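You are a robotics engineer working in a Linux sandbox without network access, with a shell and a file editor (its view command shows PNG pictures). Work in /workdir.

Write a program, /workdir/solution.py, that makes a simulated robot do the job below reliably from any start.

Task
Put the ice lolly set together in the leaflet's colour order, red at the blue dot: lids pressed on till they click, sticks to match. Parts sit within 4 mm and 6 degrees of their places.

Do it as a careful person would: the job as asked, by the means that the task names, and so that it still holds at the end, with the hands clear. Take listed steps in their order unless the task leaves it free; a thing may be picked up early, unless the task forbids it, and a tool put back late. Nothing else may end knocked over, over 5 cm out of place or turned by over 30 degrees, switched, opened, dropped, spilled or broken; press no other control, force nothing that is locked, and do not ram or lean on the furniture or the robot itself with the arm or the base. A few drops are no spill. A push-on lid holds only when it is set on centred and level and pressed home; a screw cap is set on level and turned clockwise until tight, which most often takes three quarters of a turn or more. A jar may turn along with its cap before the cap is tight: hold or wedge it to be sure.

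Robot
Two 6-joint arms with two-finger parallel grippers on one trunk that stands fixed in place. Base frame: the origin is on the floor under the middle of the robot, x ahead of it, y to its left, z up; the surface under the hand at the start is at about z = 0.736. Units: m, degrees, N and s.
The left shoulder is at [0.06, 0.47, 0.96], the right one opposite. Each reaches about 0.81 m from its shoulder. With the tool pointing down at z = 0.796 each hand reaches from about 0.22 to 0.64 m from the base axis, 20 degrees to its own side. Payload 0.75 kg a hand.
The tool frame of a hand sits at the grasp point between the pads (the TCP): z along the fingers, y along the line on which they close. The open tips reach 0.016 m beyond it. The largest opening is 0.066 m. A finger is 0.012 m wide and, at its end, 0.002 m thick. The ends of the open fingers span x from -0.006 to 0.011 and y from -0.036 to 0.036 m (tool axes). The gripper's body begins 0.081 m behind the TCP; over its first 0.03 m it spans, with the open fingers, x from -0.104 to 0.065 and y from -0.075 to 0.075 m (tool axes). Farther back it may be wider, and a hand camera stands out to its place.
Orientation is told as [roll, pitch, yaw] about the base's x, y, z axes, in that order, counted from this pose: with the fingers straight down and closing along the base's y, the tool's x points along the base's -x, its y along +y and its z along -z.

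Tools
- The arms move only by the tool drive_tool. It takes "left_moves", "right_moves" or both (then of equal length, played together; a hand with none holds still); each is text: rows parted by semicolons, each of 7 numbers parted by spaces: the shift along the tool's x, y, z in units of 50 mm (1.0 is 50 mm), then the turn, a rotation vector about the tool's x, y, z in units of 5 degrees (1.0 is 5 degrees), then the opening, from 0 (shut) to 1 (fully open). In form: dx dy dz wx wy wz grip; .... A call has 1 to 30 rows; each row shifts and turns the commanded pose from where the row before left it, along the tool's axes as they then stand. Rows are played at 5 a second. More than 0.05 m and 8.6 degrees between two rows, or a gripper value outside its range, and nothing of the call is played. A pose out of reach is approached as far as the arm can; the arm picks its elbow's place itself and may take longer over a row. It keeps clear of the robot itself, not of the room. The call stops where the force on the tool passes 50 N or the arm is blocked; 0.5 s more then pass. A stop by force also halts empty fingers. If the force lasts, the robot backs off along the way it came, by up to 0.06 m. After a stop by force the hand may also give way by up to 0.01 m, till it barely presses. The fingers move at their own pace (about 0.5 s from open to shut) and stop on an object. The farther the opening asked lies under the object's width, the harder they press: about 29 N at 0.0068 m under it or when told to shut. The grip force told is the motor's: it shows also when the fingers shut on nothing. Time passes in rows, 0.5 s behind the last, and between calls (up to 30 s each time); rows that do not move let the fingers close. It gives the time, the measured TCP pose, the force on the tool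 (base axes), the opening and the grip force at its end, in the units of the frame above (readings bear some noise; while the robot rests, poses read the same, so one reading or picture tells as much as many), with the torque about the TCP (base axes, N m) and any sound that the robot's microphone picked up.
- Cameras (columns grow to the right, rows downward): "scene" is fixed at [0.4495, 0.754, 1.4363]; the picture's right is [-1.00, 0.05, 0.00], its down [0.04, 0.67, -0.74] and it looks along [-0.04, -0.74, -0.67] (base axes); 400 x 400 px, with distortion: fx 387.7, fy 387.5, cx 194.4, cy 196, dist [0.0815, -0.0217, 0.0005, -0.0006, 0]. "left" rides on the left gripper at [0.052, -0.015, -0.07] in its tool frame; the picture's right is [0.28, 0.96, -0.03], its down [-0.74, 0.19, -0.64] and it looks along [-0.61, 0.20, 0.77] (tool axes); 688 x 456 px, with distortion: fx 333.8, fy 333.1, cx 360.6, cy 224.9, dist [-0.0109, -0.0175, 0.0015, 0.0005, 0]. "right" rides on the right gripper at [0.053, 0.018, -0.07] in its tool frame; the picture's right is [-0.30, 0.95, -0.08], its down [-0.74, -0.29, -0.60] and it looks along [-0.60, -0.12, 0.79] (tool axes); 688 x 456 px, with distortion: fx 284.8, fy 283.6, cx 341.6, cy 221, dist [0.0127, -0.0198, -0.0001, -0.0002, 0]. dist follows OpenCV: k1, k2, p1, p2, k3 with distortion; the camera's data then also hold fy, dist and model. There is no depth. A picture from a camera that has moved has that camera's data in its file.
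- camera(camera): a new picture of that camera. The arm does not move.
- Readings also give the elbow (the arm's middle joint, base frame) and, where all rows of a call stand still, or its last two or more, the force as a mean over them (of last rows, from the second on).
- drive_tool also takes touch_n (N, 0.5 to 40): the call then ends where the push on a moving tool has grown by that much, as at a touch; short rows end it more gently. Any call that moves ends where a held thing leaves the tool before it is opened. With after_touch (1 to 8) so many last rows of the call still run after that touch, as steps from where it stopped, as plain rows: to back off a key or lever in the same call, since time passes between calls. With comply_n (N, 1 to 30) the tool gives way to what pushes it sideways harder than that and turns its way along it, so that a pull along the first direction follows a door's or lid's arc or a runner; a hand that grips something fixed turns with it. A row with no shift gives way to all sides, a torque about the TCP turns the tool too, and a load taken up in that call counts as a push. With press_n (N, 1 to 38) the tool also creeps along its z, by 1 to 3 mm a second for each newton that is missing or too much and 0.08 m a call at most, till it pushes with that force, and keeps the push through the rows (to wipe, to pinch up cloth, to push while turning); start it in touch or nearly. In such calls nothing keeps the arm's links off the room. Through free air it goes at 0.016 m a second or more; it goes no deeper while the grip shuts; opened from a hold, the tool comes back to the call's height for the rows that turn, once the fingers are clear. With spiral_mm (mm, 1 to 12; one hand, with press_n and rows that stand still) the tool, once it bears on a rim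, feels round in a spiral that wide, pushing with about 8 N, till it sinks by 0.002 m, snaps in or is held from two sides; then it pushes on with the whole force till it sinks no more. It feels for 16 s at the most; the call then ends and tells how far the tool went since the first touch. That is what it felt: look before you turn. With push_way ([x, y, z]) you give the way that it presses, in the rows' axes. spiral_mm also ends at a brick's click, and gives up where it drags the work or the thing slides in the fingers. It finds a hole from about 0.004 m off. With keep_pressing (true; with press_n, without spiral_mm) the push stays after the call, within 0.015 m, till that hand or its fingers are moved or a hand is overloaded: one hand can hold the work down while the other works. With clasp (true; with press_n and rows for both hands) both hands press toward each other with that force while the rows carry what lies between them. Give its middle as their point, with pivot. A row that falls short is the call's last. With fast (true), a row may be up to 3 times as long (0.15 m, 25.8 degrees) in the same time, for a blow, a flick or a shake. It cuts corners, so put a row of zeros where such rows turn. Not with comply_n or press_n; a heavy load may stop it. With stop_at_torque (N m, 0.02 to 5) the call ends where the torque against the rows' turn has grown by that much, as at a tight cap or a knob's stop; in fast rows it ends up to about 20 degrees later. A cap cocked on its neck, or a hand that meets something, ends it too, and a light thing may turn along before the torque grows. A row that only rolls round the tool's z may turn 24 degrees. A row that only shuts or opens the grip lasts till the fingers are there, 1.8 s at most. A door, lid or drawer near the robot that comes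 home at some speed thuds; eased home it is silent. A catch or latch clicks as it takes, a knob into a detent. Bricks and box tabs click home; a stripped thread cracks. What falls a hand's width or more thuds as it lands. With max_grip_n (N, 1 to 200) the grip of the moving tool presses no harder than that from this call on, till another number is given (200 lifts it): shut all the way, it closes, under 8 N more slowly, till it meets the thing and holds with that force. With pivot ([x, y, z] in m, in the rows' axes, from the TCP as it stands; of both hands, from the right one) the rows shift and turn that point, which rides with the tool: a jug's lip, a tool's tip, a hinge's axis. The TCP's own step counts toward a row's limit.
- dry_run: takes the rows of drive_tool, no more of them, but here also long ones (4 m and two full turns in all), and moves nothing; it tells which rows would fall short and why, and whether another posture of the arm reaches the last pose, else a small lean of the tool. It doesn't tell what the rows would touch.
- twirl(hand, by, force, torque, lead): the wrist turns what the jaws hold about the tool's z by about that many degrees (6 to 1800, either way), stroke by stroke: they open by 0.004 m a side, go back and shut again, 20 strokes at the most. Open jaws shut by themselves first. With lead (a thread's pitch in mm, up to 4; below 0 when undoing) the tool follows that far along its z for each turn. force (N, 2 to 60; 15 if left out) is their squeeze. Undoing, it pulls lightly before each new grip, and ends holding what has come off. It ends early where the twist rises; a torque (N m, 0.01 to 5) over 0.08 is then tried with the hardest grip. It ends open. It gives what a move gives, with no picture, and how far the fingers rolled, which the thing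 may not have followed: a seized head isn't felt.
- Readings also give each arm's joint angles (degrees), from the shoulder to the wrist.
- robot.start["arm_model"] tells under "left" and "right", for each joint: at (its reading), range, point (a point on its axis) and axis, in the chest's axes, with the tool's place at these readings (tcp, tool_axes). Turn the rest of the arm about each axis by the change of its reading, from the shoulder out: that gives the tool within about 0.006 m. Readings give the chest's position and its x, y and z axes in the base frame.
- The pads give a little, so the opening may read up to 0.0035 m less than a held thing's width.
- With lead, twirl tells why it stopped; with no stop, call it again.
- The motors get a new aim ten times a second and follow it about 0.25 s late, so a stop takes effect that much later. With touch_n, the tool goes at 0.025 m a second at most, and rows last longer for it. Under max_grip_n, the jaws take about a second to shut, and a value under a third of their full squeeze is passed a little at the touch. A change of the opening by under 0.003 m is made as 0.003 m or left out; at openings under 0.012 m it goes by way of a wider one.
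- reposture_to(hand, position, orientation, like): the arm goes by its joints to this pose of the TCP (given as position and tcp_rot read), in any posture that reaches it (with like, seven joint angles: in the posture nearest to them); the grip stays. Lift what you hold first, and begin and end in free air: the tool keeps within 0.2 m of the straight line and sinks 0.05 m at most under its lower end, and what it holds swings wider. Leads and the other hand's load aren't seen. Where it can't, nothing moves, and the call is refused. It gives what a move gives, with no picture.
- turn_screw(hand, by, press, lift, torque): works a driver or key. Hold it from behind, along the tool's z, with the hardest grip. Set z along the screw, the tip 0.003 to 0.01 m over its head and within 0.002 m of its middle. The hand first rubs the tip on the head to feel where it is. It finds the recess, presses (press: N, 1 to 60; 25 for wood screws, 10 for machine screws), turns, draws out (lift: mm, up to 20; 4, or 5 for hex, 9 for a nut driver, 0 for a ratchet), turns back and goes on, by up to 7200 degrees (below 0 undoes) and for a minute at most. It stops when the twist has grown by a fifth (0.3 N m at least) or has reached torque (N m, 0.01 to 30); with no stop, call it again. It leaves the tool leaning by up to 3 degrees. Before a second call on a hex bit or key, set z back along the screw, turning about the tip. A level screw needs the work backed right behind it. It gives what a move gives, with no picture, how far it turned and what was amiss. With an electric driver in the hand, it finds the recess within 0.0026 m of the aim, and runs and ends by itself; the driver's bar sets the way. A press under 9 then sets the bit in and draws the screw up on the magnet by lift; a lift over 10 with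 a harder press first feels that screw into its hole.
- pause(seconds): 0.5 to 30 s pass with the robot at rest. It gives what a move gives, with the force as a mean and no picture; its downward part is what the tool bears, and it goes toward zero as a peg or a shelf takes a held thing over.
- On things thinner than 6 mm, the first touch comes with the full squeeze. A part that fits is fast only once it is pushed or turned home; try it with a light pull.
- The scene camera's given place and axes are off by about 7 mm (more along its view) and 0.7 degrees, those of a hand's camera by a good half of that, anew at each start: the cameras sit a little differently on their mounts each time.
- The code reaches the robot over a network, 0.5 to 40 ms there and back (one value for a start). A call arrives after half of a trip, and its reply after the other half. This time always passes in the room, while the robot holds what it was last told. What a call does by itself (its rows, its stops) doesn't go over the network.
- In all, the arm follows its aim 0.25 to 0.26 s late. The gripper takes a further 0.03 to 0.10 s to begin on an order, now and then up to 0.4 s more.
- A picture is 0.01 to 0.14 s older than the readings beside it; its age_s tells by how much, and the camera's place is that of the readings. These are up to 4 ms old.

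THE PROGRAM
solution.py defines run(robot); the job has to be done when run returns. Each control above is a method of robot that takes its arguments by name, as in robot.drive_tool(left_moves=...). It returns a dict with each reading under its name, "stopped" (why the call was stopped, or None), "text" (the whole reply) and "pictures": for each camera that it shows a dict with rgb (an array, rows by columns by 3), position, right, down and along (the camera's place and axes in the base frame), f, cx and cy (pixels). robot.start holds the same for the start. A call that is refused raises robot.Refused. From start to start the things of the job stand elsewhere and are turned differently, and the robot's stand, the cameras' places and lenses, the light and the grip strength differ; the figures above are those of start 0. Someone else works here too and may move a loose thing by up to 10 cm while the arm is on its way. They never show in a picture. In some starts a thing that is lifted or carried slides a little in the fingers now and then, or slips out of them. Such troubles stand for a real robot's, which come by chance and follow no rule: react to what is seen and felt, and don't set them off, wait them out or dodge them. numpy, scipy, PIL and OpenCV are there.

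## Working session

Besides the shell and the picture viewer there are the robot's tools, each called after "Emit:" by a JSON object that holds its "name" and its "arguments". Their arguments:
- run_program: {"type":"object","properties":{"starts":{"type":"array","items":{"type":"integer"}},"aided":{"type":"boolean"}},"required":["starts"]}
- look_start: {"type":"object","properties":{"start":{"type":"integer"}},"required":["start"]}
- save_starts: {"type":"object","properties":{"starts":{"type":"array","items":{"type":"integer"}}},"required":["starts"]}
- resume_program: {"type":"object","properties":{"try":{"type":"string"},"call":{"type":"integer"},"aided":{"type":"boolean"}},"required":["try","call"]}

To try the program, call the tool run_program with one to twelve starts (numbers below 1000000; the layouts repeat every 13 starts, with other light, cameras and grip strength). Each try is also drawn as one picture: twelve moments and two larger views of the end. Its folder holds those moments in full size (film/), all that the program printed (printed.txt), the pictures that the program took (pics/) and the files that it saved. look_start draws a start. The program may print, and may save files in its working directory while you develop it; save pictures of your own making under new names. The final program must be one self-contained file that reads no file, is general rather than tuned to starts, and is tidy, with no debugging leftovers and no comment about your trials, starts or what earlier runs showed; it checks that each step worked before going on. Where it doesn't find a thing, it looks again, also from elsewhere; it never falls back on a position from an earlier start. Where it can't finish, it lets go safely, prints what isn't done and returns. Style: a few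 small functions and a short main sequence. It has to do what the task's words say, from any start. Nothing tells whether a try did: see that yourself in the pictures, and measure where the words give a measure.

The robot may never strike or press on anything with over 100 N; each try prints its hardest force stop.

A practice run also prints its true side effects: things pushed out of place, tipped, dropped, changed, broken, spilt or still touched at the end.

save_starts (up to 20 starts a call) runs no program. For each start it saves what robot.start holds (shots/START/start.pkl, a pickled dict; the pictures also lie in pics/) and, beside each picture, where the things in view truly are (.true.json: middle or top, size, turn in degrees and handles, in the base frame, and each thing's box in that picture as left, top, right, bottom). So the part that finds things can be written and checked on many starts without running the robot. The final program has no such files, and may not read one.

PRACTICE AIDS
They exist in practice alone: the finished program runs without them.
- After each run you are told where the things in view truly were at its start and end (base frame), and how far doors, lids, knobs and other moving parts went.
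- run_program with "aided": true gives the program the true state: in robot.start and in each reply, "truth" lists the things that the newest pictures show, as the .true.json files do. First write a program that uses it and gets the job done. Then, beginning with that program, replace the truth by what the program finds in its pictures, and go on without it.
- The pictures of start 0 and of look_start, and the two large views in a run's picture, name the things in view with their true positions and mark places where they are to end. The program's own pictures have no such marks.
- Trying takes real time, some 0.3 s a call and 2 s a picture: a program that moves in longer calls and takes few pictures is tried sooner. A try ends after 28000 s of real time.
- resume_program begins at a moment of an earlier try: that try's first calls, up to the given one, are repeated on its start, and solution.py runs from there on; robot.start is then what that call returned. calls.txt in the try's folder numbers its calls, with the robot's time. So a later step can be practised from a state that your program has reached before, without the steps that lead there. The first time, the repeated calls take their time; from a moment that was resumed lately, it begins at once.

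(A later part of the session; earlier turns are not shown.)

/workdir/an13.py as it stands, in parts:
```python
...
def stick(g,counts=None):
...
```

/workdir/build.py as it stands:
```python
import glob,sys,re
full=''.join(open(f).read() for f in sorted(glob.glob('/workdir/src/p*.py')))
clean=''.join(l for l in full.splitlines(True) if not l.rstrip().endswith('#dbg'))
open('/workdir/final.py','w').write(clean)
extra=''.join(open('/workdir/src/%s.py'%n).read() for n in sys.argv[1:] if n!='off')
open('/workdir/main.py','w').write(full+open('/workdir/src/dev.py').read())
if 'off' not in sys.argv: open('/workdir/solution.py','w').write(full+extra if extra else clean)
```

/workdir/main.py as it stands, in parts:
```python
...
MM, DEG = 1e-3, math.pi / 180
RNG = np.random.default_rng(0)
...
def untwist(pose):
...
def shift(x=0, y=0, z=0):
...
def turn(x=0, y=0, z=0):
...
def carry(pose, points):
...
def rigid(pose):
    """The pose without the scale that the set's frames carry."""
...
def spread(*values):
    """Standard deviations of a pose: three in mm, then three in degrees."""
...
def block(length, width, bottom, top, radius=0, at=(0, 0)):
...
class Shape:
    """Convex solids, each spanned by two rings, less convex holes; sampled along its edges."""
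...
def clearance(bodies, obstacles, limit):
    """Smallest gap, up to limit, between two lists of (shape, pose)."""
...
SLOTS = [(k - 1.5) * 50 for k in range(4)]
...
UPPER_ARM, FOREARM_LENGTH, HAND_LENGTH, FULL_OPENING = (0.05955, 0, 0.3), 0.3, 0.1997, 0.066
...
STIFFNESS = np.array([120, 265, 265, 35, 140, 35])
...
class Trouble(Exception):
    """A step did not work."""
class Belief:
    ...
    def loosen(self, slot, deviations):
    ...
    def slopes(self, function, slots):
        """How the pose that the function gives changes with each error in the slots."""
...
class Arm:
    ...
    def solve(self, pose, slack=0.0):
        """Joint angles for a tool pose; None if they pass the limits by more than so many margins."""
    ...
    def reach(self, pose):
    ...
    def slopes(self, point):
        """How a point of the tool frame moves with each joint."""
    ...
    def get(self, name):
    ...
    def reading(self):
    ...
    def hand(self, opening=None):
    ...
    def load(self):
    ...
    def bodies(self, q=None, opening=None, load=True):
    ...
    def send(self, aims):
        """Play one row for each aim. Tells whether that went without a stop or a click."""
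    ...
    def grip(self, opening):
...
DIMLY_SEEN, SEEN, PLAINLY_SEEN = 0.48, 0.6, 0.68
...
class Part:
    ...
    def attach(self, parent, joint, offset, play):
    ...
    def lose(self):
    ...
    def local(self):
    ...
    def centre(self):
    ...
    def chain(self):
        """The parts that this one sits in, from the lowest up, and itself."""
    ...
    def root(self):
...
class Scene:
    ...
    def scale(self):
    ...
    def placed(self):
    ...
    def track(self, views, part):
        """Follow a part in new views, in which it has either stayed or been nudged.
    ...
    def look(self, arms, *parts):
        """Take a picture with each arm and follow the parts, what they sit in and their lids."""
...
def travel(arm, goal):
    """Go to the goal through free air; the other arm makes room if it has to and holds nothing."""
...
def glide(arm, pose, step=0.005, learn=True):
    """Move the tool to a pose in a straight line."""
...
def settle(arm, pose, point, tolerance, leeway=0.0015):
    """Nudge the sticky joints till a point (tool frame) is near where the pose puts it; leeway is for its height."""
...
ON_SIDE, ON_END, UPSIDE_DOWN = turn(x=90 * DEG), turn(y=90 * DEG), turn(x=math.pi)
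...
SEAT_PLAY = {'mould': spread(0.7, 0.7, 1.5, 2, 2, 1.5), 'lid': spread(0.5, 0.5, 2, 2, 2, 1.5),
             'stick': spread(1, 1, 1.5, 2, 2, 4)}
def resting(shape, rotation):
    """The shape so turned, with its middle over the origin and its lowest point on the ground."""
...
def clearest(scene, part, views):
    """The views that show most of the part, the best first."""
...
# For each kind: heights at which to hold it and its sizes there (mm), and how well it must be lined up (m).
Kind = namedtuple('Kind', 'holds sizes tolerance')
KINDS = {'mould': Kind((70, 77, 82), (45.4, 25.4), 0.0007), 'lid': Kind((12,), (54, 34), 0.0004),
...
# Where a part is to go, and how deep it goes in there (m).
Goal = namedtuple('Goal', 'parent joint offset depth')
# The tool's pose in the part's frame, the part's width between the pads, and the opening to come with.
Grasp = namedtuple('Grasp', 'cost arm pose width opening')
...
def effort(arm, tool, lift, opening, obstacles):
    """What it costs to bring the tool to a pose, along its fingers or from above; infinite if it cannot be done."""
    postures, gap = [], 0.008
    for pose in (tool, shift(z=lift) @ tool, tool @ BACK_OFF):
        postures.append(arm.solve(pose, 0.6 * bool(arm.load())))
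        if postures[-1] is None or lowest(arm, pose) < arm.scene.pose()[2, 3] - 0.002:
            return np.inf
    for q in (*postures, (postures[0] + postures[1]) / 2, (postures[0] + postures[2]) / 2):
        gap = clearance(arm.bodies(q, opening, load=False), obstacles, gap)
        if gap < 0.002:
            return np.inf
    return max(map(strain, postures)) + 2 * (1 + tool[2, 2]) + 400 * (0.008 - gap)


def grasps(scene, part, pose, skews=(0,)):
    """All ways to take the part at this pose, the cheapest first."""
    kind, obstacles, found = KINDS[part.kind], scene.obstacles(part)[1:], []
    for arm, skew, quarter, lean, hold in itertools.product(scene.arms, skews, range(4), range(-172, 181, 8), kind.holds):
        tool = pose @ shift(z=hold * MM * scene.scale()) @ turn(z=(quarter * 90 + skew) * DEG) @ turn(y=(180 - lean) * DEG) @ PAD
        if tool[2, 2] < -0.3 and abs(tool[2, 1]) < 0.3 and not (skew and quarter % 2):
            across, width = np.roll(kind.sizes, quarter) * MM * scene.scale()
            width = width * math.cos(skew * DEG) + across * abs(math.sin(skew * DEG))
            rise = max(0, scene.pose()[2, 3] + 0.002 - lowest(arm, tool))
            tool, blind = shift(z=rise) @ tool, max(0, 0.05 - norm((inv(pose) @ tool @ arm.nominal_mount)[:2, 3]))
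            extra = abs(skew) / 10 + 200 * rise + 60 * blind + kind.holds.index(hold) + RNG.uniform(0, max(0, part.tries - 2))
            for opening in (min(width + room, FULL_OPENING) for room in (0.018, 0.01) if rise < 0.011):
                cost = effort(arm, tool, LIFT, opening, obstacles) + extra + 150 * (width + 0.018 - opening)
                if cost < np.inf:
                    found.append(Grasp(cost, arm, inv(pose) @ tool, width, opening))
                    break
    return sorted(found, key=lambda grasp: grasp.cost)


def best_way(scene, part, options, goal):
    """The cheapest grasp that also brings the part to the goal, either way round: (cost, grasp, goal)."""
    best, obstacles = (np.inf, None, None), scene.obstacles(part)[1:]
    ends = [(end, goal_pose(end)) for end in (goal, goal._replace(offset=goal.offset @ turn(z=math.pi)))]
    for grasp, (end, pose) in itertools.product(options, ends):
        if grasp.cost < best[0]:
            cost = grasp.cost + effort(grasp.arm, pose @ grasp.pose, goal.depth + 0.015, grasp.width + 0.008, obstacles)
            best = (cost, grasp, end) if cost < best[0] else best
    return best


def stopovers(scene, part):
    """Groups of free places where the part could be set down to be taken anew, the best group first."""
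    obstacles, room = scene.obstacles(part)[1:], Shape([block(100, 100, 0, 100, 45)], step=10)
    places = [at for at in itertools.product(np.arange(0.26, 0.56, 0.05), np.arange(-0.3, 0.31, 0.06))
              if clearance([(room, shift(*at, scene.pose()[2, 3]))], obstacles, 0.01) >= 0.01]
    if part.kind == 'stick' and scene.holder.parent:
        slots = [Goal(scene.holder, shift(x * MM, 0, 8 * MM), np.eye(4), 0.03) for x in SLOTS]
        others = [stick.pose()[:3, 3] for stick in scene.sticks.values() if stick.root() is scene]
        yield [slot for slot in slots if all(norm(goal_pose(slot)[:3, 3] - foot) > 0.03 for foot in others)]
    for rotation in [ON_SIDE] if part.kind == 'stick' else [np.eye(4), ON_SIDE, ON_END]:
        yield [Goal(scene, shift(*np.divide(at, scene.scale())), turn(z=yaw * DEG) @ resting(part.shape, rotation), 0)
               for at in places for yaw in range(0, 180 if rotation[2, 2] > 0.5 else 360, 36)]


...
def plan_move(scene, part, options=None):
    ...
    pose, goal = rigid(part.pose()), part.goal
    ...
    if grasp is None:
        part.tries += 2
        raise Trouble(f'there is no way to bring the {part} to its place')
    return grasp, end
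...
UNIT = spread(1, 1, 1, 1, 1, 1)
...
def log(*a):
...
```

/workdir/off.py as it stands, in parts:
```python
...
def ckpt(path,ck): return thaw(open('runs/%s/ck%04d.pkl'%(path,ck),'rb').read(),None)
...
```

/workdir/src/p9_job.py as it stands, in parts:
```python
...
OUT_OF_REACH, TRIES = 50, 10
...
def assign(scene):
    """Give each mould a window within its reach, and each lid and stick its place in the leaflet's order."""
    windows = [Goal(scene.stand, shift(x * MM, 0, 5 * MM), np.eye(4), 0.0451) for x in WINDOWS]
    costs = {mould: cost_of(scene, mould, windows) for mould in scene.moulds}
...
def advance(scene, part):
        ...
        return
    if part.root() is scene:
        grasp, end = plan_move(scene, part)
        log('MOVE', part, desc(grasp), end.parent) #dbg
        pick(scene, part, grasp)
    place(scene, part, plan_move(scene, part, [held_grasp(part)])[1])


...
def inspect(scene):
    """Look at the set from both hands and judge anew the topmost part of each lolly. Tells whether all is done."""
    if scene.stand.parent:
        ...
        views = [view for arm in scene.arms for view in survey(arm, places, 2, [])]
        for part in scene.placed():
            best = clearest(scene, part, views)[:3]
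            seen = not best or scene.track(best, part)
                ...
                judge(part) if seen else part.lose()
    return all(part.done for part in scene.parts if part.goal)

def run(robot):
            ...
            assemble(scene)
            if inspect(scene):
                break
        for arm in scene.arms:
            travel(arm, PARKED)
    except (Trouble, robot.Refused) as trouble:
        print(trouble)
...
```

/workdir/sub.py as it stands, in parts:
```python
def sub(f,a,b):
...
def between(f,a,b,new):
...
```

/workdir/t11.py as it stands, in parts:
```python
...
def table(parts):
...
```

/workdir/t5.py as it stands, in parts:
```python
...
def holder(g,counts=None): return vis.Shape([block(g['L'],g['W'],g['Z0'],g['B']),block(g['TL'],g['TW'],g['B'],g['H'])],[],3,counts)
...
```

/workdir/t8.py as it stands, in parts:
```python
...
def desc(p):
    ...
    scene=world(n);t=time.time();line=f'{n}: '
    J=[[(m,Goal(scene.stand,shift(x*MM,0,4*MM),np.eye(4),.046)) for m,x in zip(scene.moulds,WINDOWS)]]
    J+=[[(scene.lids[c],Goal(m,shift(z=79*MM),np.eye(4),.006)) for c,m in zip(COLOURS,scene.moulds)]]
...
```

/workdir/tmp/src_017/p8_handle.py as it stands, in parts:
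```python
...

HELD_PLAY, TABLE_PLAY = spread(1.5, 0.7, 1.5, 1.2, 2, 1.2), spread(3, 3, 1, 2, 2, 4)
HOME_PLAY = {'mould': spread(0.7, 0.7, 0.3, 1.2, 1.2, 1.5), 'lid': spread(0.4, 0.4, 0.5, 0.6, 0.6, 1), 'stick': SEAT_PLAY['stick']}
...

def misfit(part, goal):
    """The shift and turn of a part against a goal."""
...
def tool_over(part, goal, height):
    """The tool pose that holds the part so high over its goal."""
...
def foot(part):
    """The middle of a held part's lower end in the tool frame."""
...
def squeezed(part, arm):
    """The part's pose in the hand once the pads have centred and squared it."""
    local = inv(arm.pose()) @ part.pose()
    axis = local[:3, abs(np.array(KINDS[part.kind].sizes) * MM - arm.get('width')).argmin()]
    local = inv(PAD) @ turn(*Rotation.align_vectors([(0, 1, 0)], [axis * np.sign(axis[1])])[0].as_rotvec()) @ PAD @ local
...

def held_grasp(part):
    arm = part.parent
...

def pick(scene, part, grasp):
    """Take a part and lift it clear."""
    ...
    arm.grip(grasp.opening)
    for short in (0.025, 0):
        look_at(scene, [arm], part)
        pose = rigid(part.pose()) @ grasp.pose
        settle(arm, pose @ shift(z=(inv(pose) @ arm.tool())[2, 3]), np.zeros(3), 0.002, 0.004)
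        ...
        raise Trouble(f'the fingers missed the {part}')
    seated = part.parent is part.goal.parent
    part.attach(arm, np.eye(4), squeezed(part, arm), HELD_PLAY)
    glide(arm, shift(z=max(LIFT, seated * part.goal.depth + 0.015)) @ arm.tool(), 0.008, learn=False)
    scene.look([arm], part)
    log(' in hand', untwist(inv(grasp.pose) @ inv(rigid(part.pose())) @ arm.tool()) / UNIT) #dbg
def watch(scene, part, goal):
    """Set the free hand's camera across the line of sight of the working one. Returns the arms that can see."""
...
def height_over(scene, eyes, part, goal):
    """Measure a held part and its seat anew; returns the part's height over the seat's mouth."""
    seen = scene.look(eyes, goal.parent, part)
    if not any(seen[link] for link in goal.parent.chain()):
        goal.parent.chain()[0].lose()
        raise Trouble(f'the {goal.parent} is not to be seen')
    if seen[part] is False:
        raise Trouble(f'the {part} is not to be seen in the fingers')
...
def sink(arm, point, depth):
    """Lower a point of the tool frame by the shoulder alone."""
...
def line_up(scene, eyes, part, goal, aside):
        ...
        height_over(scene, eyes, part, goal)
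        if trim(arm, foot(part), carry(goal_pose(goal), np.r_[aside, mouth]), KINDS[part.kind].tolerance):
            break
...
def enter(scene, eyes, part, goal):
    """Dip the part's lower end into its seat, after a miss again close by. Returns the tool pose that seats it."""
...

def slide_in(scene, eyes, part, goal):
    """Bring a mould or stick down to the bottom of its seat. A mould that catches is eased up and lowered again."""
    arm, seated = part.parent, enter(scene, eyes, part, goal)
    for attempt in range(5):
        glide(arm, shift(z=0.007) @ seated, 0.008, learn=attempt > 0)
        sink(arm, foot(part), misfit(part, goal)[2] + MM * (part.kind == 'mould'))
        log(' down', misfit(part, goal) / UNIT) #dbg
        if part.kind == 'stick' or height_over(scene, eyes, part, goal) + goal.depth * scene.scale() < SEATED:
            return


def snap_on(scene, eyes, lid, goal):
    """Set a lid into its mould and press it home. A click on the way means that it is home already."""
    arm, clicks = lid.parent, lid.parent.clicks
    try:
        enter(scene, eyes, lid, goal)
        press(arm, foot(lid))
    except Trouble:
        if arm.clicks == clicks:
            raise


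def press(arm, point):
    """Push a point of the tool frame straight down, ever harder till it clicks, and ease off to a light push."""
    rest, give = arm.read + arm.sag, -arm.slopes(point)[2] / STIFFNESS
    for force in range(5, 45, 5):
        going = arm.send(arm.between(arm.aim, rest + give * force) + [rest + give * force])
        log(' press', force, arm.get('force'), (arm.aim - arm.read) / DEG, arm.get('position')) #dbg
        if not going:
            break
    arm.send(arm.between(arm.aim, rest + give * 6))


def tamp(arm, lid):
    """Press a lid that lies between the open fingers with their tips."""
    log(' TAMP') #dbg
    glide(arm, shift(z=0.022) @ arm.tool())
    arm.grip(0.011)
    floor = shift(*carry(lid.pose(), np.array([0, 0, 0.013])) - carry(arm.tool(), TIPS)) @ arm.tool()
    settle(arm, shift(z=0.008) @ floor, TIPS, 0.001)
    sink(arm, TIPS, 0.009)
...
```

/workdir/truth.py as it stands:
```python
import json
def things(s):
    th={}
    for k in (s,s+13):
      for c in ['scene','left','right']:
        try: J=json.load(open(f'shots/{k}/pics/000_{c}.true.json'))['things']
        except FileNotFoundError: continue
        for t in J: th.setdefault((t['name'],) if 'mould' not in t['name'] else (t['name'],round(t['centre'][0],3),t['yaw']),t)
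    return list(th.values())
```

```bash
cd /workdir && cat > src/p7_plan.py <<'E'


# ---------------------------------------------------------------- grasps

# For each kind: heights at which to hold it and its sizes there (mm), and how well it must be lined up (m).
Kind = namedtuple('Kind', 'holds sizes tolerance')
KINDS = {'mould': Kind((70, 77, 82), (45.4, 25.4), 0.0006), 'lid': Kind((12,), (54, 34), 0.0004),
         'stick': Kind((88, 97), (22.8, 7.5), 0.0003)}
MOULD_WITH_LID = Kind((91,), (54, 34), 0.0006)
# Where a part is to go, and how deep it goes in there (m).
Goal = namedtuple('Goal', 'parent joint offset depth')
# The tool's pose in the part's frame, the width between the pads, the opening to come with, and the share of margins to use up.
Grasp = namedtuple('Grasp', 'cost arm pose width opening slack')
BACK_OFF, LIFT, PAD = shift(z=-0.045), 0.04, shift(z=-0.007)
SKEWS = (-45, -35, -25, -15, 15, 25, 35, 45)


def kind_of(part):
    return MOULD_WITH_LID if part.lid() else KINDS[part.kind]


def goal_pose(goal):
    return rigid(goal.parent.pose() @ goal.joint @ goal.offset)


def held_grasp(part):
    arm = part.parent
    return Grasp(0, arm, inv(rigid(part.pose())) @ arm.tool(), arm.get('width') + MM, FULL_OPENING, 0.75)


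def needed_rise(arm, tool):
    """How far the tool has to rise for the hand to be just clear of the table."""
    return max(0, arm.scene.pose()[2, 3] + 0.002 - carry(tool, arm.hand(0.03).corners)[:, 2].min())


def effort(grasp, tool, lift, opening, obstacles):
    """What it costs to bring the tool to a pose, along its fingers or from above; infinite if it cannot be done."""
    arm, postures, gap = grasp.arm, [], 0.008
    if (rise := needed_rise(arm, tool)) > 0.012:
        return np.inf
    for pose in (tool, shift(z=lift) @ tool, tool @ BACK_OFF):
        postures.append(arm.solve(shift(z=rise) @ pose, grasp.slack))
        if postures[-1] is None or tool[2, 2] > -0.2:
            return np.inf
    for q in (*postures, (postures[0] + postures[1]) / 2, (postures[0] + postures[2]) / 2):
        gap = clearance(arm.bodies(q, opening, load=False), obstacles, gap)
        if gap < 0.002 * (1 - grasp.slack):
            return np.inf
    return max(map(strain, postures)) + 2 * (1 + tool[2, 2]) + 400 * (0.008 - gap) + 200 * rise


def grasps(scene, part, pose, slack=0.0, skews=(0,)):
    """All ways to take the part at this pose, the cheapest first."""
    kind, obstacles, found = kind_of(part), scene.obstacles(part)[1:], []
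    for arm, skew, quarter, lean, hold in itertools.product(scene.arms, skews, range(4), range(-172, 181, 8), kind.holds):
        tool = pose @ shift(z=hold * MM * scene.scale()) @ turn(z=(quarter * 90 + skew) * DEG) @ turn(y=(180 - lean) * DEG) @ PAD
        if tool[2, 2] < -0.3 and abs(tool[2, 1]) < 0.3 and not (skew and quarter % 2):
            across, width = np.roll(kind.sizes, quarter) * MM * scene.scale()
            width = width * math.cos(skew * DEG) + across * abs(math.sin(skew * DEG))
            blind = max(0, 0.05 - norm((inv(pose) @ tool @ arm.nominal_mount)[:2, 3]))
            extra = abs(skew) / 10 + 60 * blind + kind.holds.index(hold) + RNG.uniform(0, max(0, part.tries - 2))
            for opening in (min(width + room, FULL_OPENING) for room in (0.018, 0.01)):
                grasp = Grasp(0, arm, inv(pose) @ shift(z=needed_rise(arm, tool)) @ tool, width, opening, slack)
                cost = effort(grasp, tool, LIFT, opening, obstacles) + extra + 150 * (width + 0.018 - opening)
                if cost < np.inf:
                    found.append(grasp._replace(cost=cost))
                    break
    return sorted(found, key=lambda grasp: grasp.cost)


def best_way(scene, part, options, goal):
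    """The cheapest grasp that also brings the part to the goal, either way round: (cost, grasp, goal)."""
    best, obstacles = (np.inf, None, None), scene.obstacles(part)[1:]
    ends = [(end, goal_pose(end)) for end in (goal, goal._replace(offset=goal.offset @ turn(z=math.pi)))]
    for grasp, (end, pose) in itertools.product(options, ends):
        if grasp.cost < best[0]:
            cost = grasp.cost + effort(grasp, pose @ grasp.pose, goal.depth + 0.015, grasp.width + 0.008, obstacles)
            best = (cost, grasp, end) if cost < best[0] else best
    return best


def stopovers(scene, part):
    """Groups of free places where the part could be set down to be taken anew, the best group first."""
    obstacles, room = scene.obstacles(part)[1:], Shape([block(100, 100, 0, 100, 45)], step=10)
    places = [at for at in itertools.product(np.arange(0.26, 0.56, 0.05), np.arange(-0.3, 0.31, 0.06))
              if clearance([(room, shift(*at, scene.pose()[2, 3]))], obstacles, 0.01) >= 0.01]
    if part.kind == 'stick' and scene.holder.parent:
        slots = [Goal(scene.holder, shift(x * MM, 0, 8 * MM), np.eye(4), 0.03) for x in SLOTS]
        others = [stick.pose()[:3, 3] for stick in scene.sticks.values() if stick.root() is scene]
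        yield [slot for slot in slots if all(norm(goal_pose(slot)[:3, 3] - foot) > 0.03 for foot in others)]
    for rotation in [ON_SIDE] if part.kind == 'stick' else [np.eye(4), ON_SIDE, ON_END]:
        yield [Goal(scene, shift(*np.divide(at, scene.scale())), turn(z=yaw * DEG) @ resting(part.shape, rotation), 0)
               for at in places for yaw in range(0, 180 if rotation[2, 2] > 0.5 else 360, 36)]


def plan_stopover(scene, part, options, onward, group):
    """A way to one of the stopovers from which one of the onward grasps can take the part: (cost, grasp, stopover)."""
    best = np.inf, None, None
    for stop in group:
        later = best_way(scene, part, onward, stop)[0]
        if later < best[0]:
            cost, grasp, stop = best_way(scene, part, options, stop)
            best = (cost + later, grasp, stop) if cost + later < best[0] else best
    return best


def ways(scene, part):
    """Ever bolder tries to find a way for the part: straight to its goal, then by stopovers."""
    options, onward, pose = {}, {}, rigid(part.pose())
    for slack in (0, 0.3, 0.55):
        options[slack] = grasps(scene, part, pose, slack) if part.root() is scene else [held_grasp(part)]
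        if not options[slack] and part.parent is scene:
            options[slack] = grasps(scene, part, pose, slack, SKEWS)
        yield best_way(scene, part, options[slack], part.goal)
        onward[slack] = grasps(scene, part, goal_pose(part.goal), slack)
    for group, slack in itertools.product(stopovers(scene, part), (0, 0.3)):
        if options[slack]:
            yield plan_stopover(scene, part, options[slack], onward[slack], group)


def plan_move(scene, part):
    """A grasp and where to bring the part with it."""
    for _, grasp, end in ways(scene, part):
        if grasp:
            return grasp, end
    part.tries += 2
    raise Trouble(f'there is no way to bring the {part} to its place')
E
cat > e1.py <<'E'
from sub import *
f='p8_handle.py'
between(f,"HELD_PLAY, TABLE_PLAY","def misfit",'''HELD_PLAY, TABLE_PLAY, TIPPED = spread(1.5, 0.7, 1.5, 1.2, 2, 1.2), spread(3, 3, 1, 2, 2, 4), spread(0, 0, 1, 4, 4, 0)
HOME_PLAY = {'mould': spread(0.7, 0.7, 0.3, 1.5, 1.5, 1.5), 'lid': spread(0.4, 0.4, 0.5, 0.6, 0.6, 1), 'stick': SEAT_PLAY['stick']}
SHOULDER, TIPS, SEATED, POCKET = np.eye(6)[1], np.array([0.002, 0, 0.016]), 0.002, 0.004


def look_at(scene, arms, part, least=SEEN):
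    if scene.look(arms, part)[part.lid() or part] < least:
        (part.lid() or part).lose()
        raise Trouble(f'the {part} is not where it was')


''')
between(f,"def held_grasp","def pick","")
sub(f,"np.array(KINDS[part.kind].sizes)","np.array(kind_of(part).sizes)")
sub(f,"""    for short in (0.025, 0):
        look_at(scene, [arm], part)
""","""    for short, least in ((0.025, SEEN), (0, DIMLY_SEEN)):
        look_at(scene, [arm], part, least)
""")
sub(f,"""    seated = part.parent is part.goal.parent
    part.attach(arm, np.eye(4), squeezed(part, arm), HELD_PLAY)
    glide(arm, shift(z=max(LIFT, seated * part.goal.depth + 0.015)) @ arm.tool(), 0.008, learn=False)
""","""    up = part.pose()[:3, 2] * (part.goal.depth + 0.02) if part.parent is part.goal.parent else (0, 0, LIFT)
    part.attach(arm, np.eye(4), squeezed(part, arm), HELD_PLAY)
    glide(arm, shift(*up) @ arm.tool(), 0.008, learn=False)
""")
sub(f,"""    if not any(seen[link] for link in goal.parent.chain()):""","""    if not any(seen[link] >= SEEN for link in goal.parent.chain()):""")
sub(f,"    if seen[part] is False:","    if seen[part.lid() or part] < DIMLY_SEEN:")
sub(f,"KINDS[part.kind].tolerance","kind_of(part).tolerance")
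between(f,"def slide_in",None,'''def slide_in(scene, eyes, part, goal):
    """Bring a mould or stick down to the bottom of its seat. A mould that lands beside its pocket is dipped into it."""
    arm = part.parent
    glide(arm, shift(z=0.005) @ enter(scene, eyes, part, goal), 0.008, learn=False)
    sink(arm, foot(part), max(0, misfit(part, goal)[2] + MM * (part.kind == 'mould')))
    log(' down', misfit(part, goal) / UNIT) #dbg
    if part.kind == 'mould' and height_over(scene, eyes, part, goal._replace(depth=0)) > SEATED:
        sink(arm, foot(part), -0.007)
        enter(scene, eyes, part, goal._replace(depth=POCKET))


def snap_on(scene, eyes, lid, goal):
    """Set a lid into its mould and press it home. A click on the way means that it is home already."""
    clicks = scene.clicks
    try:
        enter(scene, eyes, lid, goal)
        press(lid.parent, foot(lid))
    except Trouble:
        if scene.clicks == clicks:
            raise


def press(arm, point):
    """Push a point of the tool frame straight down, ever harder till it clicks or slips, and ease off to a light push."""
    rest, give = arm.read + arm.sag, -arm.slopes(point)[2] / STIFFNESS
    for force in range(4, 45, 4):
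        height = arm.reading()[2, 3]
        going = arm.send(arm.between(arm.aim, rest + give * force) + [rest + give * force])
        log(' press', force, arm.get('force'), (arm.aim - arm.read) / DEG, arm.get('position')) #dbg
        if not going or (force > 20 and arm.load() and arm.reading()[2, 3] < height - 0.8 * MM):
            break
    arm.send(arm.between(arm.aim, rest + give * 6))


def let_go(scene, arm):
    """Open the fingers as wide as there is room."""
    obstacles = scene.obstacles()[1:]
    openings = np.minimum(arm.get('width') + np.array([0.009, 0.014, 0.02, 0.028]), FULL_OPENING)
    arm.grip(max(openings, key=lambda opening: opening / 8 + clearance(arm.bodies(None, opening, False), obstacles, 0.005)))


def sits(part, leeway):
    """Whether a part stands straight in its seat, no higher than by the leeway."""
    error = inv(goal_pose(part.goal)) @ rigid(part.pose())
    return part.parent is part.goal.parent and error[2, 3] < leeway and error[2, 2] > math.cos(4 * DEG)


def question(scene, parts):
    """Before a look that is to judge these parts: allow that the moulds among them have tipped."""
    for part in parts:
        if part.parent is scene.stand:
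            scene.belief.loosen(part.slot, TIPPED)


def judge(part):
    """Note whether a part sits as it should. A mould under a loose lid has to wait till that is settled."""
    lid = part.lid()
    if part.goal and part.parent is part.goal.parent and part.root() and (not lid or lid.clicked):
        part.done = part.clicked if part.kind == 'lid' else sits(part, POCKET if lid else SEATED)
        log(' JUDGE', part, untwist(inv(part.joint @ part.offset) @ part.local()) / UNIT, part.done) #dbg
        if part.done:
            part.attach(part.parent, part.joint, part.offset, HOME_PLAY[part.kind])


def check(scene, eyes, part):
    """Look how a part sits that has just been left, and what it sits in."""
    question(scene, part.chain())
    look_at(scene, eyes, part)
    for link in part.chain():
        judge(link)


def place(scene, part, goal):
    """Bring the held part to a goal and let go."""
    arm, eyes, clicks = part.parent, [part.parent], scene.clicks
    travel(arm, arm.reach(tool_over(part, goal, goal.depth * scene.scale() + (0.02 if goal.depth else 0.035))))
    if goal.depth:
        eyes = watch(scene, part, goal)
        (snap_on if part.kind == 'lid' else slide_in)(scene, eyes, part, goal)
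    else:
        settle(arm, tool_over(part, goal, 0.006 + needed_rise(arm, tool_over(part, goal, 0))), np.zeros(3), 0.003)
        sink(arm, np.zeros(3), 0.007)
    let_go(scene, arm)
    part.attach(*goal[:3], SEAT_PLAY[part.kind] if goal.depth else TABLE_PLAY)
    part.done = part.clicked = part.kind == 'lid' and scene.clicks > clicks
    glide(arm, arm.tool() @ BACK_OFF, 0.008)
    check(scene, eyes, part)


def tamp(scene, lid):
    """Press a lid that lies in its mould home with the fingertips."""
    options, clicks = grasps(scene, lid, rigid(lid.pose())), scene.clicks
    grasp = min(options, key=lambda grasp: grasp.cost + 30 * grasp.pose[2, 2]) if options else plan_move(scene, lid)[0]
    log('TAMP', desc(grasp)) #dbg
    arm, on_tray = grasp.arm, shift(*(0, 0, 0.011) - carry(grasp.pose, TIPS)) @ grasp.pose
    travel(arm, arm.reach(rigid(lid.pose()) @ shift(z=0.03) @ on_tray))
    arm.grip(0.013)
    look_at(scene, [arm], lid, DIMLY_SEEN)
    for height in (0.02, 0.008):
        settle(arm, rigid(lid.pose()) @ shift(z=height) @ on_tray, TIPS, 0.0012)
    with contextlib.suppress(Trouble):
        glide(arm, rigid(lid.pose()) @ on_tray, learn=False)
        press(arm, TIPS)
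    lid.done = lid.clicked = scene.clicks > clicks
    glide(arm, shift(z=0.03) @ arm.tool(), learn=False)
    check(scene, [arm], lid)
    lid.done = lid.clicked = lid.clicked or sits(lid, SEATED / 2)
''')
f='p9_job.py'
sub(f,"shift(x * MM, 0, 5 * MM), np.eye(4), 0.0451)","shift(x * MM, 0, 47 * MM), shift(z=-42 * MM), 0.0451)")
sub(f,"""    if part.root() is scene:
        grasp, end = plan_move(scene, part)
        log('MOVE', part, desc(grasp), end.parent) #dbg
        pick(scene, part, grasp)
    place(scene, part, plan_move(scene, part, [held_grasp(part)])[1])
""","""    if part.kind == 'lid' and part.tries % 3 and sits(part, POCKET):
        return tamp(scene, part)
    if part.root() is scene:
        grasp = plan_move(scene, part)[0]
        log('MOVE', part, desc(grasp), grasp.slack) #dbg
        pick(scene, part, grasp)
    place(scene, part, plan_move(scene, part)[1])
""")
between(f,"        for part in scene.placed():\n            best = clearest","    return all(part.done",'''        built = [part for part in scene.parts if scene.stand in part.chain()]
        question(scene, built)
        shares = [scene.track(clearest(scene, part, views)[:3], part) for part in built]
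        for part, share in zip(built, shares):
            log(' FINAL', part, '%.2f' % share) #dbg
            if share < DIMLY_SEEN and not any(other.parent is part for other in built):
                part.lose()
            judge(part)
''')
sub(f,"and judge anew the topmost part of each lolly.","and judge its parts anew.")
sub(f,"""            if inspect(scene):
                break
""","""            if inspect(scene):
                break
            for part in scene.parts:
                part.tries = min(part.tries, TRIES - 4)
""")
E
python3 e1.py; python3 build.py off; python3 lint.py; sed -i 's/shift(x\*MM,0,4\*MM),np.eye(4),.046/shift(x*MM,0,47*MM),shift(z=-.042),.046/' t8.py; python3 t8.py 4 8 2 10
```

```text
undefined {}
once ['run', '__str__']
lines 1567 long 12
4: w:ls+12(0) w:ls+12(0) w:ls-4(0) w:XXXX(inf) r:rs+44(3) y:rs+28(1) b:rs+4(1) g:rs+4(0) y:le+36(2) b:ls+28(2) r:le+20(1) g:le+12(1)  19s
8: w:ls+12(0) w:ls+4(0) w:ls+4(0) w:ls+4(0) y:re+36(3) r:re+20(4) g:rs+20(1) b:rs+12(1) y:re+44(3) r:le+36(2) g:le+28(2) b:le+52>H>ls+44(inf)  16s
2: w:ls+4(0) w:le+4(0) w:le+4(0) w:le+4(0) y:re+60(7) r:rs+44(3) b:rs+4(0) g:rs+4(0) y:le+44(3) r:le+36(2) g:le+28(1) b:le+60>H>le+28(inf)  16s
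10: w:ls+52(5) w:ls+28(1) w:ls+12(0) w:ls+4(0) y:re+20(2) g:rs+28(1) r:rs+12(1) b:rs+4(0) g:re+60(4) b:ls+52(4) r:le+44(3) y:re+36(2)  14s
```

```bash
cd /workdir && cat > t19.py <<'E'
from off import *
sc=ckpt('017_start121',178)
for p in sc.parts: p.scene=sc
p=[m for m in sc.moulds if not m.done][0];print(p.centre(),yaw(p));p.tries=0
pose=rigid(p.pose())
for arm,skew,quarter,lean,hold in itertools.product(sc.arms,range(-45,46,10),range(4),range(-76,77,4),(70,77,82)):
    tool = pose @ shift(z=hold * MM * sc.scale()) @ turn(z=(quarter * 90 + skew) * DEG) @ turn(y=(180 - lean) * DEG) @ PAD
    qs=[arm.solve(t,.3) for t in (tool,shift(z=.04)@tool,tool@BACK_OFF)]
    if any(q is None for q in qs) or hold!=82: continue
    across, width = np.roll((45.4,25.4), quarter) * MM;width = width * math.cos(skew * DEG) + across * abs(math.sin(skew * DEG))
    print(arm.side,skew,quarter,lean,hold,'%.0f'%(width/MM),[[round(clearance(arm.bodies(q,min(.066,width+.01)),[o],.05)/MM) for q in qs] for o in [(s.shape,s.pose()) for s in sc.sticks.values()]+[sc.leaflet]])
E
python3 t19.py
```

```text
[0.66 0.07 0.77] 92.75922539315171
left -45 1 -76 82 50 [[-4, 5, 14], [32, 39, 50], [-24, -23, -4], [-12, -1, -12], [38, 50, 50]]
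left -45 1 -72 82 50 [[-4, 8, 14], [32, 41, 50], [-24, -23, -3], [-12, -1, -12], [38, 50, 50]]
left -45 1 -68 82 50 [[-4, 11, 14], [32, 42, 50], [-22, -21, -1], [-12, 0, -12], [38, 50, 50]]
left -45 1 -52 82 50 [[3, 25, 16], [32, 43, 50], [-23, -7, 14], [-1, 10, 9], [38, 50, 50]]
left -45 1 -48 82 50 [[7, 28, 17], [32, 44, 48], [-21, 0, 18], [-1, 14, 14], [38, 50, 50]]
left -45 1 -44 82 50 [[10, 31, 20], [33, 46, 50], [-19, 6, 21], [0, 19, 19], [38, 50, 50]]
left -45 1 -40 82 50 [[14, 33, 24], [33, 47, 50], [-15, 10, 25], [1, 25, 25], [37, 50, 50]]
left -45 3 40 82 50 [[11, 31, 21], [33, 45, 50], [6, 32, 18], [0, 21, 22], [38, 50, 50]]
left -45 3 44 82 50 [[7, 28, 18], [33, 45, 49], [0, 27, 13], [-1, 16, 16], [38, 50, 50]]
left -45 3 48 82 50 [[3, 25, 17], [32, 45, 49], [-4, 20, 7], [-1, 11, 11], [38, 50, 50]]
left -45 3 52 82 50 [[0, 22, 15], [32, 44, 50], [-5, 13, 5], [-1, 6, 6], [38, 50, 50]]
left -45 3 68 82 50 [[-4, 9, 14], [32, 42, 50], [-14, -5, -2], [-12, -1, -12], [37, 50, 50]]
left -45 3 72 82 50 [[-4, 5, 14], [32, 41, 50], [-21, -4, -3], [-12, -1, -12], [37, 50, 50]]
left -45 3 76 82 50 [[-4, 1, 14], [32, 39, 50], [-24, -4, -4], [-12, -1, -12], [37, 50, 50]]
left -35 3 40 82 52 [[15, 29, 21], [22, 41, 43], [14, 30, 23], [-5, 21, 24], [41, 50, 50]]
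left -35 3 44 82 52 [[11, 29, 16], [21, 39, 43], [13, 25, 19], [-10, 16, 19], [41, 50, 50]]
left -35 3 48 82 52 [[6, 29, 11], [21, 38, 42], [12, 20, 16], [-11, 11, 14], [41, 50, 50]]
left -25 1 -76 82 52 [[-10, 5, -10], [7, 10, 26], [-5, 8, -10], [-16, -16, 14], [45, 50, 50]]
left -25 1 -72 82 52 [[-9, 10, -9], [7, 12, 26], [-4, 12, -9], [-13, -15, 14], [45, 50, 50]]
left -25 1 -68 82 52 [[-8, 11, -10], [7, 16, 27], [-4, 15, -8], [-13, -11, 14], [45, 50, 50]]
left -25 1 -64 82 52 [[-6, 11, -10], [7, 18, 27], [-2, 14, -7], [-14, -7, 13], [45, 50, 50]]
left -25 1 -60 82 52 [[2, 11, -2], [7, 20, 27], [5, 14, 0], [-15, -3, 16], [45, 50, 50]]
left -25 1 -56 82 52 [[5, 11, 5], [7, 24, 27], [7, 14, 6], [-18, 2, 16], [45, 50, 50]]
left -25 1 -52 82 52 [[9, 12, 11], [8, 27, 28], [12, 15, 11], [-18, 7, 17], [44, 50, 50]]
left -25 1 -48 82 52 [[10, 15, 16], [9, 31, 28], [14, 17, 17], [-14, 12, 19], [44, 50, 50]]
left -25 1 -44 82 52 [[11, 19, 21], [13, 33, 29], [14, 19, 24], [-10, 18, 22], [44, 50, 50]]
left -25 1 -40 82 52 [[11, 24, 26], [17, 36, 29], [14, 23, 29], [-6, 22, 27], [44, 50, 50]]
left -25 3 40 82 52 [[10, 21, 23], [13, 35, 29], [24, 35, 26], [-4, 22, 24], [45, 50, 50]]
left -25 3 44 82 52 [[10, 17, 18], [10, 32, 29], [21, 34, 20], [-10, 17, 18], [45, 50, 50]]
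left -25 3 48 82 52 [[10, 14, 14], [8, 28, 28], [19, 33, 14], [-14, 12, 16], [45, 50, 50]]
left -25 3 52 82 52 [[8, 12, 8], [8, 25, 28], [12, 30, 9], [-14, 7, 14], [45, 50, 50]]
left -25 3 56 82 52 [[1, 11, 2], [7, 22, 27], [5, 27, 4], [-14, 1, 10], [45, 50, 50]]
left -25 3 60 82 52 [[-6, 11, -6], [7, 19, 27], [-3, 24, -4], [-14, -5, 10], [44, 50, 50]]
left -25 3 64 82 52 [[-9, 10, -11], [7, 15, 27], [-5, 20, -8], [-14, -9, 9], [44, 50, 50]]
left -25 3 68 82 52 [[-10, 10, -10], [7, 11, 27], [-6, 16, -9], [-14, -12, 9], [44, 50, 50]]
left -25 3 72 82 52 [[-11, 9, -9], [7, 9, 26], [-6, 11, -10], [-14, -14, 9], [44, 50, 50]]
left -25 3 76 82 52 [[-11, 3, -10], [7, 8, 26], [-6, 4, -11], [-13, -14, 11], [44, 50, 50]]
left -15 1 -76 82 50 [[-11, -9, -7], [-9, 4, 8], [-12, 7, 3], [-13, -13, -3], [49, 50, 50]]
left -15 1 -72 82 50 [[-11, -9, -7], [-9, 9, 8], [-12, 10, 3], [-12, -10, -3], [49, 50, 50]]
left -15 1 -68 82 50 [[-10, -9, -6], [-8, 11, 8], [-11, 14, 3], [-13, -8, -3], [49, 50, 50]]
left -15 1 -64 82 50 [[-9, -8, -6], [-7, 16, 9], [-7, 18, 3], [-14, -5, -3], [49, 50, 50]]
left -15 1 -60 82 50 [[-9, -5, 0], [-3, 22, 9], [0, 23, 4], [-14, -1, 0], [49, 50, 50]]
left -15 1 -56 82 50 [[-9, -1, 7], [3, 26, 10], [7, 27, 6], [-14, 4, 6], [49, 50, 50]]
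left -15 1 -52 82 50 [[-9, 3, 11], [6, 31, 13], [11, 31, 11], [-12, 8, 11], [49, 50, 50]]
left -15 1 -48 82 50 [[-9, 7, 18], [10, 33, 16], [15, 34, 17], [-10, 12, 16], [48, 50, 50]]
left -15 1 -44 82 50 [[-8, 12, 23], [13, 36, 22], [17, 36, 21], [-8, 16, 21], [48, 50, 50]]
left -15 3 44 82 50 [[-5, 21, 16], [10, 34, 19], [15, 36, 20], [4, 16, 18], [49, 50, 50]]
left -15 3 48 82 50 [[-8, 16, 14], [6, 30, 14], [11, 31, 14], [4, 11, 14], [49, 50, 50]]
left -15 3 52 82 50 [[-8, 8, 9], [1, 28, 11], [4, 29, 8], [4, 8, 9], [49, 50, 50]]
left -15 3 56 82 50 [[-8, 4, 3], [-4, 23, 10], [-1, 24, 5], [1, 5, 3], [49, 50, 50]]
left -15 3 60 82 50 [[-8, -2, -3], [-7, 18, 9], [-7, 20, 4], [-6, 4, -2], [49, 50, 50]]
left -15 3 64 82 50 [[-8, -6, -7], [-8, 13, 9], [-12, 14, 4], [-8, 4, -3], [49, 50, 50]]
left -15 3 68 82 50 [[-10, -8, -7], [-8, 9, 8], [-12, 12, 3], [-10, 4, -3], [49, 50, 50]]
left -15 3 72 82 50 [[-11, -8, -8], [-9, 5, 8], [-12, 7, 3], [-11, 4, -3], [48, 50, 50]]
left -15 3 76 82 50 [[-11, -8, -8], [-9, 0, 8], [-12, 2, 3], [-12, 3, -3], [48, 50, 50]]
left -5 1 -72 82 47 [[-21, -20, 7], [-9, 11, -8], [2, 11, 22], [-12, 4, -11], [50, 50, 50]]
left -5 1 -68 82 47 [[-19, -17, 8], [-8, 16, -7], [2, 15, 22], [-12, 4, -11], [50, 50, 50]]
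left -5 1 -64 82 47 [[-19, -14, 8], [-6, 19, -5], [2, 18, 22], [-8, 5, -10], [50, 50, 50]]
left -5 1 -60 82 47 [[-19, -9, 10], [2, 21, -1], [2, 21, 23], [-1, 6, -4], [50, 50, 50]]
left -5 1 -56 82 47 [[-22, -5, 11], [9, 21, 5], [4, 24, 24], [4, 8, 3], [50, 50, 50]]
left -5 1 -52 82 47 [[-22, 1, 15], [13, 21, 11], [7, 28, 24], [4, 12, 10], [50, 50, 50]]
left -5 3 52 82 47 [[-5, 9, 11], [8, 23, 8], [3, 25, 24], [5, 22, 6], [50, 50, 50]]
left -5 3 56 82 47 [[-6, 6, 8], [1, 23, 2], [2, 21, 24], [-2, 21, 0], [50, 50, 50]]
left -5 3 60 82 47 [[-6, -1, 6], [-6, 22, -4], [2, 19, 23], [-9, 18, -8], [50, 50, 50]]
left -5 3 64 82 47 [[-8, -7, 4], [-9, 16, -7], [2, 15, 22], [-12, 14, -11], [50, 50, 50]]
left -5 3 68 82 47 [[-14, -9, 2], [-10, 13, -8], [2, 10, 22], [-12, 12, -11], [50, 50, 50]]
left -5 3 72 82 47 [[-15, -7, 3], [-11, 9, -8], [2, 7, 22], [-12, 6, -11], [50, 50, 50]]
left 25 0 -76 82 42 [[23, 30, 40], [50, 50, 50], [-12, 0, -9], [-11, 2, 6], [37, 47, 50]]
left 25 0 -72 82 42 [[23, 32, 39], [50, 50, 50], [-12, 0, -8], [-11, 5, 6], [37, 50, 50]]
left 25 0 -68 82 42 [[23, 34, 41], [50, 50, 50], [-11, 0, -8], [-10, 9, 6], [37, 50, 50]]
left 25 0 -64 82 42 [[23, 34, 41], [50, 50, 50], [-6, 0, -5], [-8, 13, 7], [37, 50, 50]]
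left 25 0 -60 82 42 [[23, 34, 40], [50, 50, 50], [0, 0, 1], [-5, 16, 8], [37, 50, 50]]
left 25 0 -56 82 42 [[23, 36, 41], [50, 50, 50], [0, 0, 7], [-1, 20, 9], [37, 50, 50]]
left 25 0 -52 82 42 [[24, 38, 41], [49, 50, 50], [0, 0, 14], [0, 23, 11], [37, 50, 50]]
left 25 0 -48 82 42 [[24, 39, 40], [50, 50, 50], [0, 4, 20], [4, 26, 14], [37, 50, 50]]
left 25 2 48 82 42 [[24, 38, 41], [49, 50, 50], [2, 16, 10], [2, 23, 12], [37, 50, 50]]
left 25 2 52 82 42 [[24, 37, 40], [50, 50, 50], [1, 13, 6], [-2, 20, 10], [36, 50, 50]]
left 25 2 56 82 42 [[23, 35, 40], [50, 50, 50], [1, 8, 4], [-5, 17, 8], [36, 50, 50]]
left 25 2 60 82 42 [[23, 33, 41], [50, 50, 50], [0, 4, -3], [-8, 14, 7], [36, 50, 50]]
left 25 2 64 82 42 [[23, 33, 42], [50, 50, 50], [-6, 1, -7], [-10, 10, 7], [36, 50, 50]]
left 25 2 68 82 42 [[23, 34, 40], [50, 50, 50], [-11, 1, -8], [-10, 7, 6], [35, 50, 50]]
left 25 2 72 82 42 [[23, 32, 39], [50, 50, 50], [-12, 2, -9], [-11, 3, 7], [35, 50, 50]]
left 25 2 76 82 42 [[23, 30, 41], [50, 50, 50], [-12, 4, -9], [-11, 0, 6], [35, 50, 50]]
left 35 0 -76 82 47 [[10, 14, 28], [47, 49, 50], [-26, -23, -5], [-12, 3, -11], [37, 50, 50]]
left 35 0 -72 82 47 [[9, 16, 29], [45, 50, 50], [-22, -23, -4], [-12, 7, -11], [37, 50, 50]]
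left 35 0 -68 82 47 [[9, 19, 29], [46, 50, 50], [-22, -23, -1], [-12, 10, -11], [37, 50, 50]]
left 35 0 -64 82 47 [[10, 22, 29], [45, 50, 50], [-23, -21, 4], [-10, 14, -9], [37, 50, 50]]
left 35 0 -60 82 47 [[10, 25, 29], [45, 50, 50], [-23, -18, 6], [-5, 18, -4], [37, 50, 50]]
left 35 0 -56 82 47 [[11, 27, 28], [44, 50, 50], [-23, -13, 9], [-1, 18, 1], [37, 50, 50]]
left 35 0 -52 82 47 [[11, 29, 28], [44, 50, 50], [-23, -7, 13], [3, 20, 6], [37, 50, 50]]
left 35 0 -48 82 47 [[12, 31, 29], [42, 50, 50], [-22, -1, 18], [8, 23, 12], [37, 50, 50]]
left 35 0 -44 82 47 [[14, 34, 31], [43, 50, 50], [-20, 5, 20], [11, 27, 17], [37, 50, 50]]
left 35 0 -40 82 47 [[16, 37, 33], [44, 50, 50], [-16, 10, 22], [15, 32, 22], [36, 50, 50]]
left 35 2 40 82 47 [[15, 35, 31], [43, 50, 50], [6, 30, 18], [13, 24, 19], [37, 50, 50]]
left 35 2 44 82 47 [[14, 32, 29], [43, 50, 50], [-1, 23, 13], [8, 20, 13], [37, 50, 50]]
left 35 2 48 82 47 [[12, 30, 28], [43, 50, 50], [-7, 18, 7], [5, 18, 9], [37, 50, 50]]
left 35 2 52 82 47 [[11, 28, 29], [44, 50, 50], [-6, 13, 3], [0, 18, 4], [36, 50, 50]]
left 35 2 56 82 47 [[11, 27, 29], [44, 50, 50], [-6, 9, -1], [-6, 16, -2], [36, 50, 50]]
left 35 2 60 82 47 [[10, 25, 29], [44, 50, 50], [-6, 3, -4], [-10, 14, -7], [36, 50, 50]]
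left 35 2 64 82 47 [[10, 22, 29], [45, 49, 50], [-7, -5, -6], [-12, 12, -10], [36, 50, 50]]
left 35 2 68 82 47 [[9, 19, 29], [45, 50, 50], [-14, -8, -8], [-12, 7, -11], [36, 50, 50]]
left 35 2 72 82 47 [[9, 16, 30], [46, 50, 50], [-21, -6, -7], [-12, 4, -11], [35, 50, 50]]
left 35 2 76 82 47 [[10, 14, 28], [47, 49, 50], [-26, -6, -6], [-12, -1, -11], [35, 50, 50]]
left 45 0 -76 82 50 [[-4, 5, 14], [32, 39, 50], [-24, -23, -4], [-12, -1, -12], [38, 50, 50]]
left 45 0 -72 82 50 [[-4, 8, 14], [32, 41, 50], [-24, -23, -3], [-12, -1, -12], [38, 50, 50]]
left 45 0 -68 82 50 [[-4, 11, 14], [32, 42, 50], [-22, -21, -1], [-12, 0, -12], [38, 50, 50]]
left 45 0 -52 82 50 [[3, 25, 16], [32, 43, 50], [-23, -7, 14], [-1, 10, 9], [38, 50, 50]]
left 45 0 -48 82 50 [[7, 28, 17], [32, 44, 48], [-21, 0, 18], [-1, 14, 14], [38, 50, 50]]
left 45 0 -44 82 50 [[10, 31, 20], [33, 46, 50], [-19, 6, 21], [0, 19, 19], [38, 50, 50]]
left 45 0 -40 82 50 [[14, 33, 24], [33, 47, 50], [-15, 10, 25], [1, 25, 25], [37, 50, 50]]
left 45 2 40 82 50 [[11, 31, 21], [33, 45, 50], [6, 32, 18], [0, 21, 22], [38, 50, 50]]
left 45 2 44 82 50 [[7, 28, 18], [33, 45, 49], [0, 27, 13], [-1, 16, 16], [38, 50, 50]]
left 45 2 48 82 50 [[3, 25, 17], [32, 45, 49], [-4, 20, 7], [-1, 11, 11], [38, 50, 50]]
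left 45 2 52 82 50 [[0, 22, 15], [32, 44, 50], [-5, 13, 5], [-1, 6, 6], [38, 50, 50]]
left 45 2 68 82 50 [[-4, 9, 14], [32, 42, 50], [-14, -5, -2], [-12, -1, -12], [37, 50, 50]]
left 45 2 72 82 50 [[-4, 5, 14], [32, 41, 50], [-21, -4, -3], [-12, -1, -12], [37, 50, 50]]
left 45 2 76 82 50 [[-4, 1, 14], [32, 39, 50], [-24, -4, -4], [-12, -1, -12], [37, 50, 50]]
```

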